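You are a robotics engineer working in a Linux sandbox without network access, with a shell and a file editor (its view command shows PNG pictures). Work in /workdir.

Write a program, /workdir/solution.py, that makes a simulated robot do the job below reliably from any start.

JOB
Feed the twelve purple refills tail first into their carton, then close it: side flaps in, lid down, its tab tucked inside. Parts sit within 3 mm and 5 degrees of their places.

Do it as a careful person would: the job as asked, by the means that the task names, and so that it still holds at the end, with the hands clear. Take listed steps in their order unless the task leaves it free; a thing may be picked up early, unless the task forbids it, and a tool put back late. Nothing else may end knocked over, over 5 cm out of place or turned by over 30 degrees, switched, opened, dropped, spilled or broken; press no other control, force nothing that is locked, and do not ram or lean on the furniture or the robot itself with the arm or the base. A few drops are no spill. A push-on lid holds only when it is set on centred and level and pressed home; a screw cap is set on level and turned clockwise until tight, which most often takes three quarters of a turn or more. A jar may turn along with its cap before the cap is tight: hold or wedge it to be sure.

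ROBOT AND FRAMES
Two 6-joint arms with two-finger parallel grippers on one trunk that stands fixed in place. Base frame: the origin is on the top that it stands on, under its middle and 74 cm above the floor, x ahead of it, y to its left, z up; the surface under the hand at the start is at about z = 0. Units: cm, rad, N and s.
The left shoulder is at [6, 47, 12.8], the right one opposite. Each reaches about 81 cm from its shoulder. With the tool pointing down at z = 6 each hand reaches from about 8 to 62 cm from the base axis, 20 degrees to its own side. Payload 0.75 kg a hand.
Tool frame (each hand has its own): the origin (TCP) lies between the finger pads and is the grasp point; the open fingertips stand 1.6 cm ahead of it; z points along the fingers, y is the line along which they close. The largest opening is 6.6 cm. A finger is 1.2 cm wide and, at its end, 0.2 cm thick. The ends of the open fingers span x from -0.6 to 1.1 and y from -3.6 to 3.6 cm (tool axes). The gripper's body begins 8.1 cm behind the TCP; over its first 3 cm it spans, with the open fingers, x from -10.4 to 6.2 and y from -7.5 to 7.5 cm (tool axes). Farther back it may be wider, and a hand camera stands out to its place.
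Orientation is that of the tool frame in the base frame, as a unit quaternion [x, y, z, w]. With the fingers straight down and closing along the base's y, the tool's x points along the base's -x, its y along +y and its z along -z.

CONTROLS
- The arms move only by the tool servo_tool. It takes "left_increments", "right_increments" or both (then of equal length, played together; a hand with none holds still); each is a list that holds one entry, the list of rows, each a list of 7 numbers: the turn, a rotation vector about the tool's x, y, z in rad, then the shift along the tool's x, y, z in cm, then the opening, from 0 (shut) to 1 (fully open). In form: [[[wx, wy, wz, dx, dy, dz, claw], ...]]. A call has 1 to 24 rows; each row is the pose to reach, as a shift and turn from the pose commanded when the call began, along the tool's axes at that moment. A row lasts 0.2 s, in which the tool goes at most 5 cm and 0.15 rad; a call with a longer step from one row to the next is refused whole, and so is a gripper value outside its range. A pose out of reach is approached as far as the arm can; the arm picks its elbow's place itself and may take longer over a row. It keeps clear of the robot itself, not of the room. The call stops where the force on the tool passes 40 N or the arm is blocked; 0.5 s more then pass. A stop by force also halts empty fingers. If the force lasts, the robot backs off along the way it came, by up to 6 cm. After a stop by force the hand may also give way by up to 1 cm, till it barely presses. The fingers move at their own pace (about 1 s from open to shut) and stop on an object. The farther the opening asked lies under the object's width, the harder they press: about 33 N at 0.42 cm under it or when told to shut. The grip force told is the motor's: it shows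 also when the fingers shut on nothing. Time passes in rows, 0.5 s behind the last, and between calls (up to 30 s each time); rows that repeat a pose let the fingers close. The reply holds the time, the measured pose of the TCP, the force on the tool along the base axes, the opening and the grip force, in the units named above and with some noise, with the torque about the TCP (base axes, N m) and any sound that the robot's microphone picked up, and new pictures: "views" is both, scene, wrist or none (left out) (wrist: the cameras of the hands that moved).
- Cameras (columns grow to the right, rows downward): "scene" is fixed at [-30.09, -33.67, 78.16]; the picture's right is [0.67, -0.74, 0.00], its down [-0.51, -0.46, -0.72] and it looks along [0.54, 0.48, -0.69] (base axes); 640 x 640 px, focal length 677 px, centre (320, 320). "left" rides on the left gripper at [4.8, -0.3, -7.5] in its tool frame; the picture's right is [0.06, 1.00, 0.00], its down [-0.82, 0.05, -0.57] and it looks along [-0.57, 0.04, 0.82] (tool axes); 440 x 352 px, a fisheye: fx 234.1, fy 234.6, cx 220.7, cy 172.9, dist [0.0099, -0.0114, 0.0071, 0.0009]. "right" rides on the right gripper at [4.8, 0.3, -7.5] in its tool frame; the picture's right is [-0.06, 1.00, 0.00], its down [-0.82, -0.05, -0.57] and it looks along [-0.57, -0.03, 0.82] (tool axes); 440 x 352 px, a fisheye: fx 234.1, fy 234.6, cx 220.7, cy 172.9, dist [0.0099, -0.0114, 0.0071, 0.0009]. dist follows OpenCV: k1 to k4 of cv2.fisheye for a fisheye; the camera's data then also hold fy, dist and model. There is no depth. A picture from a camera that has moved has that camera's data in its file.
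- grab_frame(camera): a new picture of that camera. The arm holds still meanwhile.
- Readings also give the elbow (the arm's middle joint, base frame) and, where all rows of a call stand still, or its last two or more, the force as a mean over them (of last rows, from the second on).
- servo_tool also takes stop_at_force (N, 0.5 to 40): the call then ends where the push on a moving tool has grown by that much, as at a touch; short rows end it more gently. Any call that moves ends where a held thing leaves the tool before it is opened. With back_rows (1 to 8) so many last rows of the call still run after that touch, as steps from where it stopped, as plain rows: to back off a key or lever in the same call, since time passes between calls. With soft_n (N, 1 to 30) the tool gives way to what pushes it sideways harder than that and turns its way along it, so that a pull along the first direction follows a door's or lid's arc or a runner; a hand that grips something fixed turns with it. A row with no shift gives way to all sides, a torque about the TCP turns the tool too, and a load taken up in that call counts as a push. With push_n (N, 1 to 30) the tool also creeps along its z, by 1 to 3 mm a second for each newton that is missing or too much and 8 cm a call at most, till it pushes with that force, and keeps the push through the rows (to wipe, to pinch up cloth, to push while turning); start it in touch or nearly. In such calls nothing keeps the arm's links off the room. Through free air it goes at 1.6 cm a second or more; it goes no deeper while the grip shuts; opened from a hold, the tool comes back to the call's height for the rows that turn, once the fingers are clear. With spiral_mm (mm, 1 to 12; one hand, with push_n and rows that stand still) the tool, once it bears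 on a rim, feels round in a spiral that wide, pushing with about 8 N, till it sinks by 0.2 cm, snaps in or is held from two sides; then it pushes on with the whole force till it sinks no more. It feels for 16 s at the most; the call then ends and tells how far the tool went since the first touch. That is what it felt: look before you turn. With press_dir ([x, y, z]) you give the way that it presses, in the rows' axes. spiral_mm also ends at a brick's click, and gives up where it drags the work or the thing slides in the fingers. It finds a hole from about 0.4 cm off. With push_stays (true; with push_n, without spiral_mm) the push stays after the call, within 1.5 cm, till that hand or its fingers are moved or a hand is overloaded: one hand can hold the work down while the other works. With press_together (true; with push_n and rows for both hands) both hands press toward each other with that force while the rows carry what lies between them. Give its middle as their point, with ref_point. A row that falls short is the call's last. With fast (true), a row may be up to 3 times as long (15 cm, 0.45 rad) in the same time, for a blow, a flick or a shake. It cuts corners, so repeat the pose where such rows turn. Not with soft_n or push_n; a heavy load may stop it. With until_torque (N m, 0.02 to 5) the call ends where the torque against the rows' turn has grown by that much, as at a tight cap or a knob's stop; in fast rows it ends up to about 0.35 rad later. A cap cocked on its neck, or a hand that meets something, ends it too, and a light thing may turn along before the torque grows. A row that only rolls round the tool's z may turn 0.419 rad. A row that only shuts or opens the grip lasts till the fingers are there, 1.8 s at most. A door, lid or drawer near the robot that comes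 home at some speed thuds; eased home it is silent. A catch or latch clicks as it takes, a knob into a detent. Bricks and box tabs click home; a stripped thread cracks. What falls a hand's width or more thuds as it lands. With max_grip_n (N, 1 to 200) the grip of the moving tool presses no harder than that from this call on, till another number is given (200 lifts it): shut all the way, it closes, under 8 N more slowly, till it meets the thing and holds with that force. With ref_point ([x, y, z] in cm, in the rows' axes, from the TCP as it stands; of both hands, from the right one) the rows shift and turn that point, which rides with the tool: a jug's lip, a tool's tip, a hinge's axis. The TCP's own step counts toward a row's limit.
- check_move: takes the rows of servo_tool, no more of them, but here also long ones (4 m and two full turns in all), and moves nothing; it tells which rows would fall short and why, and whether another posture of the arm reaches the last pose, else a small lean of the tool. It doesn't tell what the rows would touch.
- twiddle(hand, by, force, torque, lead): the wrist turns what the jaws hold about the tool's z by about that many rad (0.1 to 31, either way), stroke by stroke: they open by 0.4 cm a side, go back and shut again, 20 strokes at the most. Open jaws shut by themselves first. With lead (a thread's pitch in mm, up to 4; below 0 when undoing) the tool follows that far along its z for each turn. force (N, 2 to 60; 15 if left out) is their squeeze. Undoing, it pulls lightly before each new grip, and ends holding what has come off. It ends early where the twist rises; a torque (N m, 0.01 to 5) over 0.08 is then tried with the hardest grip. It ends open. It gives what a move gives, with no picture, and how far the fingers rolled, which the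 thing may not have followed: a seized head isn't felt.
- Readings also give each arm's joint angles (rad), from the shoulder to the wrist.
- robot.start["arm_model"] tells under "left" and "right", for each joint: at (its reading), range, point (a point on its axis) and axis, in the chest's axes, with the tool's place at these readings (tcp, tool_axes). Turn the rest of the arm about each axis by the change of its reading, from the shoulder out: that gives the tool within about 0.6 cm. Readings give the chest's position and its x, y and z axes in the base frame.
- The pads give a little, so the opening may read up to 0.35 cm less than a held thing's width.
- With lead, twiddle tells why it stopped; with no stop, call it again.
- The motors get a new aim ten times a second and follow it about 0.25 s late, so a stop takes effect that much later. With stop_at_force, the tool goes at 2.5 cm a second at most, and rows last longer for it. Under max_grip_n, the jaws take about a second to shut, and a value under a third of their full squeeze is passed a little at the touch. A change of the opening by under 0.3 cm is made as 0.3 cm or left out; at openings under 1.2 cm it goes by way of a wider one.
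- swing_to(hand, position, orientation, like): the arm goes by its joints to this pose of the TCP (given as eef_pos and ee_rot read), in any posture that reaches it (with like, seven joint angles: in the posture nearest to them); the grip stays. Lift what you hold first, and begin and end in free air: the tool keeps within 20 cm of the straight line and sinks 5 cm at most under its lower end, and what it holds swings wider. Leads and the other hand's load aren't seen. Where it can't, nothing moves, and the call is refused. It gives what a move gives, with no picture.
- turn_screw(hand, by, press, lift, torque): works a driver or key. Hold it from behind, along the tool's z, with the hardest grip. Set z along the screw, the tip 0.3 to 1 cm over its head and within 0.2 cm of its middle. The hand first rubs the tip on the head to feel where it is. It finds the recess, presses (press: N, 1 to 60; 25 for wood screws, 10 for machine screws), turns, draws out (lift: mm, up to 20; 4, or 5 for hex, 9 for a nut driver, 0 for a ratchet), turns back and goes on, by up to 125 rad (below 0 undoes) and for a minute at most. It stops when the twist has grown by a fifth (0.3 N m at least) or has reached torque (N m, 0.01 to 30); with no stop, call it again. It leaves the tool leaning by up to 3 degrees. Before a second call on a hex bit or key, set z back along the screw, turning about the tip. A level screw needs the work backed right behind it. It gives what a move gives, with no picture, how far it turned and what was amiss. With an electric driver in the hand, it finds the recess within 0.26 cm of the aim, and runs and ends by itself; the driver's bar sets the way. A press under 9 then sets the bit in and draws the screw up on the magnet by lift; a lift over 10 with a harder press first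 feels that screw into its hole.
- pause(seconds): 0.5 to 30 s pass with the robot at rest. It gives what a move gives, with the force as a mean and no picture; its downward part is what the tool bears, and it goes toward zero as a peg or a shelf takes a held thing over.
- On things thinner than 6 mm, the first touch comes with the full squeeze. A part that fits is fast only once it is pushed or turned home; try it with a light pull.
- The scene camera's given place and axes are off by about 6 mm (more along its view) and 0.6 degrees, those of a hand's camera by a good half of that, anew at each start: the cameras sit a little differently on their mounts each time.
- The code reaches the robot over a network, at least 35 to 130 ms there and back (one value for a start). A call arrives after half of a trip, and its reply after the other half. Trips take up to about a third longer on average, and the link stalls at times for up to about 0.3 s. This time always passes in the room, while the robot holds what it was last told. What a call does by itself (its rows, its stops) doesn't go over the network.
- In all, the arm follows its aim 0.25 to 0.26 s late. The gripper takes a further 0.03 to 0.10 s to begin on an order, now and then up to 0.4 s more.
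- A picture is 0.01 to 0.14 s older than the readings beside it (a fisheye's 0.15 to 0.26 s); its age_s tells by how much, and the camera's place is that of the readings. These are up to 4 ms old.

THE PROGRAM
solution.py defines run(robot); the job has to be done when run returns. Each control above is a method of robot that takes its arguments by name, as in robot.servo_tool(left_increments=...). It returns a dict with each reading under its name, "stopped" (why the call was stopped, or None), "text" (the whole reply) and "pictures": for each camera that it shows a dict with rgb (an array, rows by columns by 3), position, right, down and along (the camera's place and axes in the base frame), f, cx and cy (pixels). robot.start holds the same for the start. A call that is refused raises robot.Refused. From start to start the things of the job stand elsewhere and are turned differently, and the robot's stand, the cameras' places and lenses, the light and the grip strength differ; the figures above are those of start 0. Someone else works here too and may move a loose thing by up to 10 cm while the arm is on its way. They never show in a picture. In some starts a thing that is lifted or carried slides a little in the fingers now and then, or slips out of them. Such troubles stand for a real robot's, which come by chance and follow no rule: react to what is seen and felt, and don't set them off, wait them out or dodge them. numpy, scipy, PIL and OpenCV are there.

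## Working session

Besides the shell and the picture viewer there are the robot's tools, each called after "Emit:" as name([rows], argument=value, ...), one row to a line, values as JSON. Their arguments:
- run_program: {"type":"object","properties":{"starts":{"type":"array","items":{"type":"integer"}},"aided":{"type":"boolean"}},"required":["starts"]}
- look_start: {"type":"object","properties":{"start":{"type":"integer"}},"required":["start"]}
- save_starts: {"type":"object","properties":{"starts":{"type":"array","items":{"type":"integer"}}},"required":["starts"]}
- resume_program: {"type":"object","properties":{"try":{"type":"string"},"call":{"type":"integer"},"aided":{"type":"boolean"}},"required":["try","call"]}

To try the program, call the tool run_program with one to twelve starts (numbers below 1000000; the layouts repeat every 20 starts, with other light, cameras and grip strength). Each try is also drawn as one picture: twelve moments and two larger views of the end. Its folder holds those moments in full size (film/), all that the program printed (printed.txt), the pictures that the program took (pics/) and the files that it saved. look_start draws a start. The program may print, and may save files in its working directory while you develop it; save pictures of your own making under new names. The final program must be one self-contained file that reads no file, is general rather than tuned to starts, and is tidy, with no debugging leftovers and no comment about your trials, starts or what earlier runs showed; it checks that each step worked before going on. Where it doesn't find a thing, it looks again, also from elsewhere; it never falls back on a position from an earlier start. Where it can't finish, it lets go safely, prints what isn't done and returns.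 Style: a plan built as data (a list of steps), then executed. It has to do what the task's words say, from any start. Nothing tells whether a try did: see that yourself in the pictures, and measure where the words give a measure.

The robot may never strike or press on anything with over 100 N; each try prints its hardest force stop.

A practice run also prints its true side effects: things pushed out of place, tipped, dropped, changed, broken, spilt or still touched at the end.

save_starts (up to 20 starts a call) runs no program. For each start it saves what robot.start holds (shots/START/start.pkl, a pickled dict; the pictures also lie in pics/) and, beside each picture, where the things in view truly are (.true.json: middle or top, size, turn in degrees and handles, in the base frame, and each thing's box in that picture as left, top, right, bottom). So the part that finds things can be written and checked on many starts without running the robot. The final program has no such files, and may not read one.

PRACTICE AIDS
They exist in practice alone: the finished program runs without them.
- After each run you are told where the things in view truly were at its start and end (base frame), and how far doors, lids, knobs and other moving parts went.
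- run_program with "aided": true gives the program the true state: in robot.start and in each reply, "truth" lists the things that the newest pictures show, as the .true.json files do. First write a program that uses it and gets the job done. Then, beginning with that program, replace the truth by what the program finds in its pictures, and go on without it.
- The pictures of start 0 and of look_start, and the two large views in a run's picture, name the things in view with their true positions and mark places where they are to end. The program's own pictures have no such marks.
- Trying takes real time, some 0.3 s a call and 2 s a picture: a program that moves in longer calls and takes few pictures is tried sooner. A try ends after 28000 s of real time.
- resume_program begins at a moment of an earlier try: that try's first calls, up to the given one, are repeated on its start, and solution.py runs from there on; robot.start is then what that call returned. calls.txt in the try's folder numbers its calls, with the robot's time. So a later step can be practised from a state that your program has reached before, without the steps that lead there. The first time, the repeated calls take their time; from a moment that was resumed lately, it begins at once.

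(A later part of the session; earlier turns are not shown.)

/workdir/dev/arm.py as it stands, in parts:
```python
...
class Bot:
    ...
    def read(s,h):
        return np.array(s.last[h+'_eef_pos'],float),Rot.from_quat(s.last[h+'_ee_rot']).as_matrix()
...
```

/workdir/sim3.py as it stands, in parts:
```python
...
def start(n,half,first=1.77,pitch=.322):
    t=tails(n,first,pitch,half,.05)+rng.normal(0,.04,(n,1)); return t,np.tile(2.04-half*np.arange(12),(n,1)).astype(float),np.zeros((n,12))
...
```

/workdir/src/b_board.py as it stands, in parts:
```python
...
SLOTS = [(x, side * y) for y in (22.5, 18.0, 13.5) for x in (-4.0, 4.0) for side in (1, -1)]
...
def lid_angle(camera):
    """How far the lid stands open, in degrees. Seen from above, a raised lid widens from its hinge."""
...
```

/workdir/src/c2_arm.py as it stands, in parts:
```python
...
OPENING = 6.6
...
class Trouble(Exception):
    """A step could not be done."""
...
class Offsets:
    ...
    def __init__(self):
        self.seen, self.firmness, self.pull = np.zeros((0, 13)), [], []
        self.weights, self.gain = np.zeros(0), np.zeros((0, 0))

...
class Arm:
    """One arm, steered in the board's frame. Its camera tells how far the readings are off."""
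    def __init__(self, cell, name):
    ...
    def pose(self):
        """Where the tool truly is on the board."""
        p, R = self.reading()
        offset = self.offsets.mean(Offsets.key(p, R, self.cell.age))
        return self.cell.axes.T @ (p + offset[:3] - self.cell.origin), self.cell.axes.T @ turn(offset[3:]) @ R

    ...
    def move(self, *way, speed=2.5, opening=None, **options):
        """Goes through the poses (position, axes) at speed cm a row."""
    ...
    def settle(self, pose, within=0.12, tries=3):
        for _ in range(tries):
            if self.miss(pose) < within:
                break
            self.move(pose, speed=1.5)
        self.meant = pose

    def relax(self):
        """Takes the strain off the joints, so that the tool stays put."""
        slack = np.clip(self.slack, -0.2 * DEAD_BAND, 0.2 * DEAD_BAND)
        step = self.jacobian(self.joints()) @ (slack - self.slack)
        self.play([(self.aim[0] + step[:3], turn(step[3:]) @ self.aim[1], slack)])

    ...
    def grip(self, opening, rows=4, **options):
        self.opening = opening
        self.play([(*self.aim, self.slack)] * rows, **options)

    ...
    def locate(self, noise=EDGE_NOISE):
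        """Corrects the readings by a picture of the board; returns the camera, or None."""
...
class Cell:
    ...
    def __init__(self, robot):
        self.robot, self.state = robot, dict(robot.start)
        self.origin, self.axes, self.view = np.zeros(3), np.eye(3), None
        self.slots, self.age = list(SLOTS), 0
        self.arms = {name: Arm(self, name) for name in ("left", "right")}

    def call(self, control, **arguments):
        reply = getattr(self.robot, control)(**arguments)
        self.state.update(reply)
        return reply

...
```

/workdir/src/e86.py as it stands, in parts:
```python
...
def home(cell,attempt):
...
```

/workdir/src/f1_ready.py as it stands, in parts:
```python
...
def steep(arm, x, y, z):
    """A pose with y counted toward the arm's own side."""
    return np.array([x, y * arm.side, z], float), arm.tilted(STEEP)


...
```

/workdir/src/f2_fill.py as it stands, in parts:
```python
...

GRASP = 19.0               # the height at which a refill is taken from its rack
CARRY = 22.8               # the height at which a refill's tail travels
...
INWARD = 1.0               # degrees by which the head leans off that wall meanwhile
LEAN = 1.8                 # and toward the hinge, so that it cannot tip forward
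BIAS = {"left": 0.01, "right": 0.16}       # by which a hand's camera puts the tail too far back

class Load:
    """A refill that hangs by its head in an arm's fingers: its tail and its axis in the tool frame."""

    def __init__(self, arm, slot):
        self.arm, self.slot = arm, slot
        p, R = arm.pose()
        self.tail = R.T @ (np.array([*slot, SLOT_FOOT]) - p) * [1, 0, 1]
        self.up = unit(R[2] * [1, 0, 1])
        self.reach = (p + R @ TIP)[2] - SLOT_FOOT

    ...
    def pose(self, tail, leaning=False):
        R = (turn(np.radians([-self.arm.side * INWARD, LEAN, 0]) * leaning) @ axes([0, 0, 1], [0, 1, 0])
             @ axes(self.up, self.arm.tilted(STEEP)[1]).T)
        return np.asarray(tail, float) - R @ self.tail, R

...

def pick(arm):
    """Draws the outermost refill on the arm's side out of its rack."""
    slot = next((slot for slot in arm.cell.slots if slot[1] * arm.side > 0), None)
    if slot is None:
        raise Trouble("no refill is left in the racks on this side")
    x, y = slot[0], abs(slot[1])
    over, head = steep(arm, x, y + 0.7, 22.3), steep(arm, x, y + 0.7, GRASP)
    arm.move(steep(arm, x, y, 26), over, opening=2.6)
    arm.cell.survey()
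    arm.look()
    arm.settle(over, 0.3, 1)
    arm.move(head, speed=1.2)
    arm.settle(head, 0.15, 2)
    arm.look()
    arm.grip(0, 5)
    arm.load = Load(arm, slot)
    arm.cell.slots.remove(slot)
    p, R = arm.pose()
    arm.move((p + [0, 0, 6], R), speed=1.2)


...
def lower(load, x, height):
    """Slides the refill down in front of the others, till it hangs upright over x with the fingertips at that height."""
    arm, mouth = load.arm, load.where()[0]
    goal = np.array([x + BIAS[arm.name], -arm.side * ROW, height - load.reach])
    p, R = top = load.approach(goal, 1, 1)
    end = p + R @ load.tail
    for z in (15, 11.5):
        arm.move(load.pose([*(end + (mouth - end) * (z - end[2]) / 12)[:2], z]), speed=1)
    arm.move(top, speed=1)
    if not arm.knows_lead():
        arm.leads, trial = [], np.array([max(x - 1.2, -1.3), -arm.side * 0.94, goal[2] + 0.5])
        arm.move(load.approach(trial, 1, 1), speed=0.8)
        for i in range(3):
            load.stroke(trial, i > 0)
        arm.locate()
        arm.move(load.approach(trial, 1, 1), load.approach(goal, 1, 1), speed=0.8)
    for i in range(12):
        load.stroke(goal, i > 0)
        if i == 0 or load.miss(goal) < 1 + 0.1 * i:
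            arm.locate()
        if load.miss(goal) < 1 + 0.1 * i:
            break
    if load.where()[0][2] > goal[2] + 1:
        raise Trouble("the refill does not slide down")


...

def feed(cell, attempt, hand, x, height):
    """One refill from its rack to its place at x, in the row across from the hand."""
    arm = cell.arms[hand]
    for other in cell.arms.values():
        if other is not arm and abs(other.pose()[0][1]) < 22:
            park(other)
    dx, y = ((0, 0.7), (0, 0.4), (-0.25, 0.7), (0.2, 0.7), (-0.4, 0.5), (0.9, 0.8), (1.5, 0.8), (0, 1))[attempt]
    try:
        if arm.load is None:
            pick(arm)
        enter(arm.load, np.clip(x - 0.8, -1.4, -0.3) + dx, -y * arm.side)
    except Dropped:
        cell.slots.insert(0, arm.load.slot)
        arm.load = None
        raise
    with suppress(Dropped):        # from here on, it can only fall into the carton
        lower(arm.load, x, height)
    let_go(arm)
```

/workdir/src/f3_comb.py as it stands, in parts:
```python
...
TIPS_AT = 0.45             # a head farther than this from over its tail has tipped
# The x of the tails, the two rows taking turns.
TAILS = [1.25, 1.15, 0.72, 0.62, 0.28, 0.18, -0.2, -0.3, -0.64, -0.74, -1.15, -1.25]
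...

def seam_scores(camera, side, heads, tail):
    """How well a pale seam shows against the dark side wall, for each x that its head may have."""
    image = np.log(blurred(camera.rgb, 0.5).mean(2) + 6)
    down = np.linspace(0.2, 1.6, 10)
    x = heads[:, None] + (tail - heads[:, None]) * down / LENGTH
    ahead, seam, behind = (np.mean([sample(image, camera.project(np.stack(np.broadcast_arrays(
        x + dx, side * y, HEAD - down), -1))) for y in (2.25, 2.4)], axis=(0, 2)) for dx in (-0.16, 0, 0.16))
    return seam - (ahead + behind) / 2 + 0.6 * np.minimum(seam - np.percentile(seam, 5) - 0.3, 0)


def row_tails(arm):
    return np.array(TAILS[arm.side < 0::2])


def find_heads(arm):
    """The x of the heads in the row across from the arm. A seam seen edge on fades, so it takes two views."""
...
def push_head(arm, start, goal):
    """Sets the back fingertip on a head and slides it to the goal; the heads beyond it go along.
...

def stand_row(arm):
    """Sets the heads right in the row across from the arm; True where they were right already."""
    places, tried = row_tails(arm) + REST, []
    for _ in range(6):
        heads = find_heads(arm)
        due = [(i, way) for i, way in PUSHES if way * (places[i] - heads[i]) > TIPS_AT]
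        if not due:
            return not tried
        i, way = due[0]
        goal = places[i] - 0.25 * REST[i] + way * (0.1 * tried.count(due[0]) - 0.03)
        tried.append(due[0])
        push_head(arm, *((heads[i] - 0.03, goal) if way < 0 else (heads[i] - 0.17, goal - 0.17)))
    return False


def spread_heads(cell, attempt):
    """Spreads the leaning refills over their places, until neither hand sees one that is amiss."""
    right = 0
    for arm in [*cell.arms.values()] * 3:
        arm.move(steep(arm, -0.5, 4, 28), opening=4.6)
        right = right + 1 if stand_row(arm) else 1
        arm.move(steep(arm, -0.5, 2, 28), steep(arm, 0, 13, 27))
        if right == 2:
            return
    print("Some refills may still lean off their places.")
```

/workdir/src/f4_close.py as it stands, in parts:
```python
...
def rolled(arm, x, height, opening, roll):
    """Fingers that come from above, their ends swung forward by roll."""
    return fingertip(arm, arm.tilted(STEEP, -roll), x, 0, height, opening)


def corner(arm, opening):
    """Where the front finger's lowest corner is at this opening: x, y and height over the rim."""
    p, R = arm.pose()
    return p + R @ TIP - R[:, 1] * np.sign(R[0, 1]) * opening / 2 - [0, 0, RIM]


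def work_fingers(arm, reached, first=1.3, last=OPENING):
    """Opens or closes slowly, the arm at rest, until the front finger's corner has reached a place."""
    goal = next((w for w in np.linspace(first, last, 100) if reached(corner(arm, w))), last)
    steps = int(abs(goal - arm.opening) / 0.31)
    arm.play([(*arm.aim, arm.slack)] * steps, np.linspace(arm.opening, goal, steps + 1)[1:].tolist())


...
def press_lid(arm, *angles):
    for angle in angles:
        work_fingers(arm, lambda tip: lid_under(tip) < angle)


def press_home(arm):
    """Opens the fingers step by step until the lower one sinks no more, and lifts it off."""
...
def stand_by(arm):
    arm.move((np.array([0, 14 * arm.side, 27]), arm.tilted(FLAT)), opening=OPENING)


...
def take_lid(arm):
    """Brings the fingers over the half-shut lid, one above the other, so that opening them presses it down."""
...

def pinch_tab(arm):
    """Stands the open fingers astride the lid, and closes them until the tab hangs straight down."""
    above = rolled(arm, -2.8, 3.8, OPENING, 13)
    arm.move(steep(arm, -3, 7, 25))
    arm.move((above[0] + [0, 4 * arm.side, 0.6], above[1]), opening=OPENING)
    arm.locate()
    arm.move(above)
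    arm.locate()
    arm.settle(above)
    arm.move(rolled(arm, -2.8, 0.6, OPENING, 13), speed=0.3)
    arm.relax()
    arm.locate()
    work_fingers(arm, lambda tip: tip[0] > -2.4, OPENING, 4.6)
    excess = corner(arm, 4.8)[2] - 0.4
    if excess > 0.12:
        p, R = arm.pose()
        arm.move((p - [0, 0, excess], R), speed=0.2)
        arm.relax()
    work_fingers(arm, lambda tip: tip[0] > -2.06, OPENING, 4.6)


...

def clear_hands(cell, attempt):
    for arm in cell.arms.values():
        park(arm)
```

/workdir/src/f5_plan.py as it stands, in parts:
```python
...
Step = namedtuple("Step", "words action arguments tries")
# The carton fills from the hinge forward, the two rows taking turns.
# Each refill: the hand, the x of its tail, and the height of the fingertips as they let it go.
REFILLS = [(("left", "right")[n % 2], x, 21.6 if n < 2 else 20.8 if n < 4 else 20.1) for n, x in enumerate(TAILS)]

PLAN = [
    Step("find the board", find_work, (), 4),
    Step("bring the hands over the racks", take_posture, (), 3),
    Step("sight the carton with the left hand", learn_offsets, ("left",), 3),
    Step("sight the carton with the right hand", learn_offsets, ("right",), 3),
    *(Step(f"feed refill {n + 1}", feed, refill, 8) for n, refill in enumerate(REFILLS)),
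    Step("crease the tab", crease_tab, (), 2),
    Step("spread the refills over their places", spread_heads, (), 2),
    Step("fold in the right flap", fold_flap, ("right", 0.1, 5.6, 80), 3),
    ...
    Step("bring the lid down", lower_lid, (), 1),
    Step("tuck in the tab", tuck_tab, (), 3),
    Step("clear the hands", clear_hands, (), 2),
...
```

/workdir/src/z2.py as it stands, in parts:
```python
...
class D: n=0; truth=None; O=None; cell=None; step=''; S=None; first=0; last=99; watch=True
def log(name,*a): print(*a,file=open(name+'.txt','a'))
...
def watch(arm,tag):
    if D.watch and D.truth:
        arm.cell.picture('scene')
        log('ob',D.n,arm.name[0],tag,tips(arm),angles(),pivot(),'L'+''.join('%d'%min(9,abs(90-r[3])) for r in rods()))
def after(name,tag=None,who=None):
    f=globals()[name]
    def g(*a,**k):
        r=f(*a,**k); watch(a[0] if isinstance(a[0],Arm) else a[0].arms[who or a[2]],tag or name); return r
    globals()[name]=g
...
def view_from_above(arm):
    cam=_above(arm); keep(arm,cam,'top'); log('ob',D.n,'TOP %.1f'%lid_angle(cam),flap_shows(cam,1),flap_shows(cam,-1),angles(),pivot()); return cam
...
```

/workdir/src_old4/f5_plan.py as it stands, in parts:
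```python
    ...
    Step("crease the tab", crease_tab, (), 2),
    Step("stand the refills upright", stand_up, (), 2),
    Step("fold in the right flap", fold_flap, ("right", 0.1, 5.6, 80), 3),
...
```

View /workdir/start0/pics/000_scene.png

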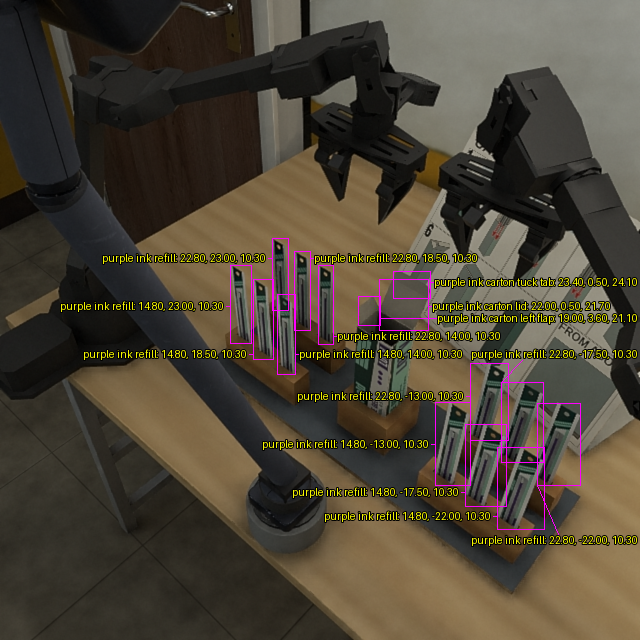

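```bash
cd /workdir; for s in 6063 6176 1384 6085 6042; do echo == $s;  grep -A12 "== fold in the right" runs/146_start$s/ob.txt | cut -c1-150 | head -13; done
```

```text
== 6063
521 r == fold in the right flap F[ 0.06 -0.82  0.68] w5.60 lef112 lid121 rig15 tuc48 c-0-1 L000000004332
534 l == fold in the left flap F[-0.45  0.92  0.65] w6.58 lef15 lid120 rig19 tuc48 c-0-1 L0000000433
538 r fingers F[ 0.08 -0.97  0.37] w6.42 lef12 lid71 rig8 tuc49 c-0+0 L7766554433
543 r slide_off F[-0.21 -5.26  1.69] w6.42 lef9 lid44 rig11 tuc48 c-1+0 L7766554433
555 l slide_off F[-0.8   5.35  1.28] w1.70 lef12 lid46 rig12 tuc48 c-2+3 L8777655443
556 r == bring the lid down F[ 0.88 -1.24  2.33] w1.30 lef12 lid46 rig12 tuc48 c-2+3 L8777655443
558 r fingers F[ 0.75 -1.3   1.88] w2.20 lef9 lid38 rig9 tuc48 c-1+1 L7766554433
560 r fingers F[ 0.54 -1.38  1.37] w3.33 lef7 lid29 rig7 tuc48 c-1+0 L766554433
573 l fingers F[-2.3  -0.02  0.73] w5.70 lef7 lid31 rig7 tuc84 c-1+0 L6554433
577 l fingers F[-2.14  0.14  0.36] w5.10 lef7 lid31 rig7 tuc96 c-1+0 L6554433
579 r fingers F[ 0.3  -1.44  1.09] w4.25 lef6 lid24 rig6 tuc95 c-1+0 L6554433
581 r fingers F[ 0.12 -1.54  0.54] w5.15 lef3 lid11 rig3 tuc89 c-1+0 L6554433
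590 r press_home F[ 0.59 -1.4   1.71] w3.00 lef3 lid8 rig3 tuc88 c-0+0 L6554433
== 6176
577 r == fold in the right flap F[-0.02 -0.86  0.65] w5.57 lef112 lid124 rig18 tuc48 c-0+0 L000021113322
589 l == fold in the left flap F[-0.45  0.78  0.75] w6.55 lef12 lid124 rig21 tuc47 c-0+0 L000021113322
593 r fingers F[-0.07 -0.98  0.38] w6.47 lef13 lid70 rig11 tuc48 c-0+0 L766554443322
598 r slide_off F[-0.29 -5.42  1.4 ] w6.47 lef1 lid36 rig9 tuc45 c-1+0 L776655443322
609 l slide_off F[-0.75  5.31  1.14] w1.70 lef10 lid40 rig10 tuc40 c-1+1 L7655443322
610 r == bring the lid down F[ 0.87 -1.22  2.39] w1.30 lef10 lid40 rig10 tuc40 c-1+1 L7655443322
612 r fingers F[ 0.75 -1.3   1.85] w2.26 lef8 lid33 rig8 tuc40 c-1+1 L7655443322
614 r fingers F[ 0.43 -1.4   1.35] w3.25 lef5 lid24 rig5 tuc40 c-1+1 L7655443322
626 l fingers F[-2.39  0.15  0.42] w5.51 lef6 lid25 rig6 tuc82 c-1+1 L543322
628 l fingers F[-2.1   0.16  0.35] w4.81 lef6 lid25 rig6 tuc96 c-1+1 L543322
630 r fingers F[ 0.46 -1.41  1.18] w4.14 lef5 lid21 rig5 tuc98 c-1+1 L543322
632 r fingers F[ 0.31 -1.46  0.84] w5.29 lef3 lid8 rig3 tuc88 c-1+0 L543322
640 r press_home F[ 0.68 -1.4   1.96] w2.98 lef3 lid8 rig3 tuc88 c-1+0 L543322
== 1384
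540 r == fold in the right flap F[ 0.06 -0.72  0.73] w5.56 lef114 lid116 rig21 tuc39 c-0+0 L000000004332
555 l == fold in the left flap F[-0.46  0.88  0.75] w6.59 lef14 lid116 rig28 tuc39 c-1-3 L0000000433
559 r fingers F[-0.16 -0.86  0.51] w6.61 lef7 lid73 rig15 tuc38 c-2-3 L0000000433
564 r slide_off F[-0.22 -5.32  1.51] w6.61 lef1 lid39 rig9 tuc38 c-2+0 L0000000433
577 l slide_off F[-0.66  5.5   1.31] w1.67 lef10 lid40 rig10 tuc38 c-1+0 L00000433
578 r == bring the lid down F[ 0.55 -1.21  2.29] w1.30 lef10 lid40 rig10 tuc38 c-1+0 L00000433
580 r fingers F[ 0.65 -1.2   2.2 ] w1.69 lef10 lid40 rig10 tuc38 c-1+0 L00000433
582 r fingers F[ 0.28 -1.31  1.46] w3.22 lef6 lid28 rig6 tuc38 c-1+0 L00000433
595 l fingers F[-2.4   0.25  0.41] w5.94 lef6 lid28 rig6 tuc86 c-1+0 L00433
597 l fingers F[-2.14  0.2   0.38] w5.26 lef6 lid28 rig6 tuc96 c-1+0 L00433
599 r fingers F[ 0.05 -1.4   0.95] w4.12 lef4 lid19 rig4 tuc93 c-1+0 L00433
601 r fingers F[-0.06 -1.42  0.75] w4.63 lef3 lid13 rig3 tuc90 c-1+0 L00433
611 r press_home F[ 0.46 -1.31  1.77] w3.02 lef3 lid8 rig3 tuc88 c-1+1 L12233
== 6085
576 r == fold in the right flap F[ 0.06 -0.96  0.72] w5.60 lef113 lid121 rig19 tuc49 c-0+0 L000000004332
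591 l == fold in the left flap F[-0.49  0.93  0.77] w6.55 lef10 lid121 rig25 tuc48 c-0-2 L00000000433
595 r fingers F[ 0.01 -1.14  0.33] w6.57 lef5 lid71 rig10 tuc47 c-0+0 L00000000433
600 r slide_off F[-0.09 -5.51  1.54] w6.57 lef4 lid39 rig9 tuc47 c-1+1 L0000000433
611 l slide_off F[-0.72  5.38  1.29] w1.60 lef9 lid39 rig9 tuc40 c-1+1 L000000433
612 r == bring the lid down F[ 0.76 -1.12  2.08] w1.30 lef9 lid39 rig9 tuc40 c-1+1 L000000433
614 r fingers F[ 0.66 -1.13  1.98] w1.60 lef9 lid37 rig9 tuc40 c-1+1 L000000433
616 r fingers F[ 0.62 -1.17  1.69] w2.75 lef8 lid33 rig8 tuc41 c-1+1 L000000433
629 l fingers F[-2.34  0.23  0.47] w5.40 lef7 lid32 rig7 tuc87 c-1+0 L000433
631 l fingers F[-2.1   0.18  0.46] w4.84 lef7 lid32 rig7 tuc98 c-1+0 L000433
633 r fingers F[ 0.3  -1.39  0.78] w4.21 lef4 lid14 rig4 tuc90 c-1+0 L000433
635 r fingers F[ 0.24 -1.4   0.67] w4.52 lef3 lid11 rig3 tuc89 c-1+0 L000433
644 r press_home F[ 0.56 -1.29  1.56] w3.04 lef3 lid8 rig3 tuc88 c-1+0 L000433
== 6042
468 r == fold in the right flap F[ 0.   -0.89  0.7 ] w5.57 lef112 lid122 rig17 tuc52 c-0+0 L001100003332
480 l == fold in the left flap F[-0.44  0.87  0.66] w6.58 lef8 lid122 rig22 tuc51 c-0-2 L0000000333
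484 r fingers F[-0.09 -0.95  0.51] w6.61 lef8 lid71 rig11 tuc50 c-1+0 L0000000433
489 r slide_off F[-0.25 -5.38  1.55] w6.61 lef-0 lid40 rig10 tuc50 c-2+0 L0000000443
500 l slide_off F[-0.78  5.44  1.21] w1.68 lef10 lid42 rig10 tuc50 c-1+0 L000000433
501 r == bring the lid down F[ 0.84 -1.18  2.31] w1.30 lef10 lid42 rig10 tuc50 c-1+0 L000000433
503 r fingers F[ 0.74 -1.28  1.83] w2.06 lef8 lid35 rig8 tuc50 c-1+0 L000000433
505 r fingers F[ 0.45 -1.31  1.6 ] w3.02 lef7 lid30 rig7 tuc50 c-1+0 L000000433
518 l fingers F[-2.37  0.11  0.58] w5.34 lef7 lid30 rig7 tuc86 c-0+0 L000433
522 l fingers F[-2.04  0.14  0.47] w4.67 lef7 lid30 rig7 tuc100 c-0+0 L000433
524 r fingers F[ 0.36 -1.44  0.85] w4.23 lef4 lid17 rig4 tuc94 c-0+0 L000433
526 r fingers F[ 0.14 -1.46  0.69] w4.61 lef3 lid12 rig3 tuc89 c-0+0 L000333
535 r press_home F[ 0.51 -1.31  1.67] w3.04 lef3 lid8 rig3 tuc88 c-1+0 L654433
```

```bash
cd /workdir; grep -h mouth runs/14[456]_*/held.txt | python3 -c "
import sys,re,numpy as np
z=[float(re.search(r'\[(.*)\]',l).group(1).split()[2]) for l in sys.stdin]; z=np.sort(z); print(len(z),z[:12],np.median(z))"
python3 - <<'E'
def sub(f,a,b):
    s=open(f).read(); assert s.count(a)==1,(f,a,s.count(a)); open(f,'w').write(s.replace(a,b))
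f='src/f2_fill.py'
sub(f,"GRASP = 19.0 ","GRASP = 19.3 ")
sub(f,"LEAN = 1.8                 # and toward the hinge, so that it cannot tip forward\n","")
sub(f,"""    def __init__(self, arm, slot):
        self.arm, self.slot = arm, slot
""","""    def __init__(self, arm, slot, lean):
        self.arm, self.slot, self.lean = arm, slot, lean
""")
sub(f,"INWARD, LEAN, 0]","INWARD, self.lean, 0]")
sub(f,"def pick(arm):","def pick(arm, lean):")
sub(f,"Load(arm, slot)","Load(arm, slot, lean)")
sub(f,"def feed(cell, attempt, hand, x, height):","def feed(cell, attempt, hand, x, height, lean):")
sub(f,"pick(arm)\n","pick(arm, lean)\n")
sub(f,"np.clip(x - 0.8, -1.4, -0.3) + dx","np.clip(x - 0.8, -1.7, -0.3) + dx")
sub(f,"np.array([max(x - 1.2, -1.3), -arm.side * 0.94, goal[2] + 0.5])","np.array([min(x, max(x - 1.2, -1.3)), -arm.side * 0.94, goal[2] + 0.8])")
f='src/f3_comb.py'
s=open(f).read()
a=s.index('# The x of the tails'); b=s.index('def seam_scores')
s=s[:a]+'''# The x of the tails, the two rows taking turns. The outer ones stand too near the wall to stay tipped.
TAILS = [1.78, 1.62, 1.08, 0.88, 0.42, 0.22, -0.24, -0.44, -0.92, -1.1, -1.66, -1.8]


'''+s[b:]
a=s.index('def stand_row')
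s=s[:a]+'''def stand_row(arm):
    """Rights the row across from the arm, two refills at a time; True where it stood already."""
    tails, tried = row_tails(arm), []
    for _ in range(7):
        heads = find_heads(arm)
        back, forward = (np.flatnonzero(way * (heads - tails) > TIPS_AT) for way in (1, -1))
        if len(forward) and forward[0] < 5:
            way, pushed = 1, min(forward[0] + 1, 4)
        elif len(back) and back[-1] > 0:
            way, pushed = -1, max(back[-1] - 1, 1)
        else:
            return not tried
        goal = tails[pushed] + way * 0.1 * (1 + tried.count((way, pushed)))
        tried.append((way, pushed))
        push_head(arm, *((heads[pushed] - 0.03, goal + 0.03) if way < 0 else (heads[pushed] - 0.17, goal - 0.17)))
    return False


def stand_up(cell, attempt):
    """Stands the leaning refills upright, until neither hand sees one that has tipped."""
    stood = 0
    for arm in [*cell.arms.values()] * 3:
        arm.move(steep(arm, -0.5, 4, 28), opening=4.6)
        stood = stood + 1 if stand_row(arm) else 1
        arm.move(steep(arm, -0.5, 2, 28), steep(arm, 0, 13, 27))
        if stood == 2:
            return
    print("Some refills may still lean off their places.")
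'''
open(f,'w').write(s)
f='src/f5_plan.py'
s=open(f).read()
a=s.index('# Each refill:'); b=s.index('PLAN = [')
s=s[:a]+'''# Each refill: the hand, and as it is let go the x of its tail, the height of the fingertips and its lean
# toward the hinge. The first two are let go high, clear of the lid, and their tails swing on to their places.
HEIGHTS = [22.0, 22.0, 20.8, 20.3] + [19.95] * 6 + [20.4] * 2
REFILLS = [(("left", "right")[n % 2], x - 0.27 * (n < 2), HEIGHTS[n], 1.8 * (n < 2)) for n, x in enumerate(TAILS)]

'''+s[b:]
open(f,'w').write(s)
sub(f,'Step("spread the refills over their places", spread_heads, (), 2)','Step("stand the refills upright", stand_up, (), 2)')
sub(f,'tuck_tab, (), 3)','tuck_tab, (), 5)')
f='src/f4_close.py'
s=open(f).read()
a=s.index('def pinch_tab'); b=s.index('def clear_hands')
s=s[:a]+'''def pinch_tab(arm, x, height, roll):
    """Stands the open fingers astride the lid, and closes them until the front one has pushed the tab to x."""
    above = rolled(arm, -2.8, 3.8, OPENING, roll)
    arm.move(steep(arm, -3, 7, 25))
    arm.move((above[0] + [0, 4 * arm.side, 0.6], above[1]), opening=OPENING)
    arm.locate()
    arm.move(above)
    arm.locate()
    arm.settle(above)
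    arm.move(rolled(arm, -2.8, height + 0.2, OPENING, roll), speed=0.3)
    arm.relax()
    arm.locate()
    work_fingers(arm, lambda tip: tip[0] > -2.4, OPENING, 4.6)
    excess = corner(arm, 4.8)[2] - height
    if excess > 0.12:
        p, R = arm.pose()
        arm.move((p - [0, 0, excess], R), speed=0.2)
        arm.relax()
    work_fingers(arm, lambda tip: tip[0] > x, OPENING, 4.6 if roll > 0 else 4.1)


def leave_tab(arm, roll):
    arm.grip(min(OPENING, arm.opening + 0.35), 2)
    arm.grip(OPENING, 2)
    arm.move(rolled(arm, -3.3, 3, OPENING, roll), speed=1)
    arm.move(steep(arm, 0, 4, 26))


def tuck_tab(cell, attempt):
    """The right hand holds the lid ajar, the left turns the tab under, and the right presses both home.

    A tab that is in, but stands on a refill's head, is pushed on past that head while the lid is pressed.
    """
    left, right = cell.arms.values()
    if attempt > 0:
        left.move(steep(left, 0, 9, 28))
        stand_by(right)
        take_lid(right)
    press_lid(right, 38, 29)
    if attempt > 0 and cell.ajar < 15:
        pinch_tab(left, -1.7, (0.25, 0.05, 0.4, 0.15)[attempt - 1], -10)
        press_lid(right, 12)
        press_home(right)
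        leave_tab(left, -10)
        press_lid(right, 12)
    else:
        pinch_tab(left, -2.06, 0.4, 13)
        press_lid(right, 20, 12)
        leave_tab(left, 13)
    press_home(right)
    stand_by(right)
    cell.call("pause", seconds=2)
    cell.ajar = lid_angle(view_from_above(left))
    if cell.ajar > 4:
        raise Trouble("the lid does not stay down, so its tab is not home")


'''+s[b:]
open(f,'w').write(s)
sub('src/c2_arm.py',"        self.slots, self.age = list(SLOTS), 0\n","        self.slots, self.age = list(SLOTS), 0\n        self.ajar = 90             # the lid's angle, in degrees, when it was last seen\n")
s=open('src/z2.py').read()
s+='''
after('leave_tab')
_glide=Arm.glide
def glide(self,*a,**k):
    _glide(self,*a,**k); watch(self,'glide')
Arm.glide=glide
def stand_up2(cell,attempt):
    stand_up(cell,attempt)
    if D.force and int(cell.robot.start['left_eef_pos'][0]*100)%2:
        arm=cell.arms['left']; arm.move(steep(arm,-0.5,4,28),opening=4.6); h=find_heads(arm); log('ob','FORCED'); print('forced')
        push_head(arm,h[3]-0.2 if h[3]-h[4]<.5 else h[4]+0.2,-1.6); arm.move(steep(arm,-0.5,2,28),steep(arm,0,13,27))
D.force=True
PLAN[17]=PLAN[17]._replace(action=stand_up2)
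'''
open('src/z2.py','w').write(s)
E
./mf.sh z2.py
```

```text
306 [-0.9  -0.89 -0.83 -0.81 -0.46 -0.32 -0.32 -0.32 -0.3  -0.3  -0.3  -0.29] -0.15
```

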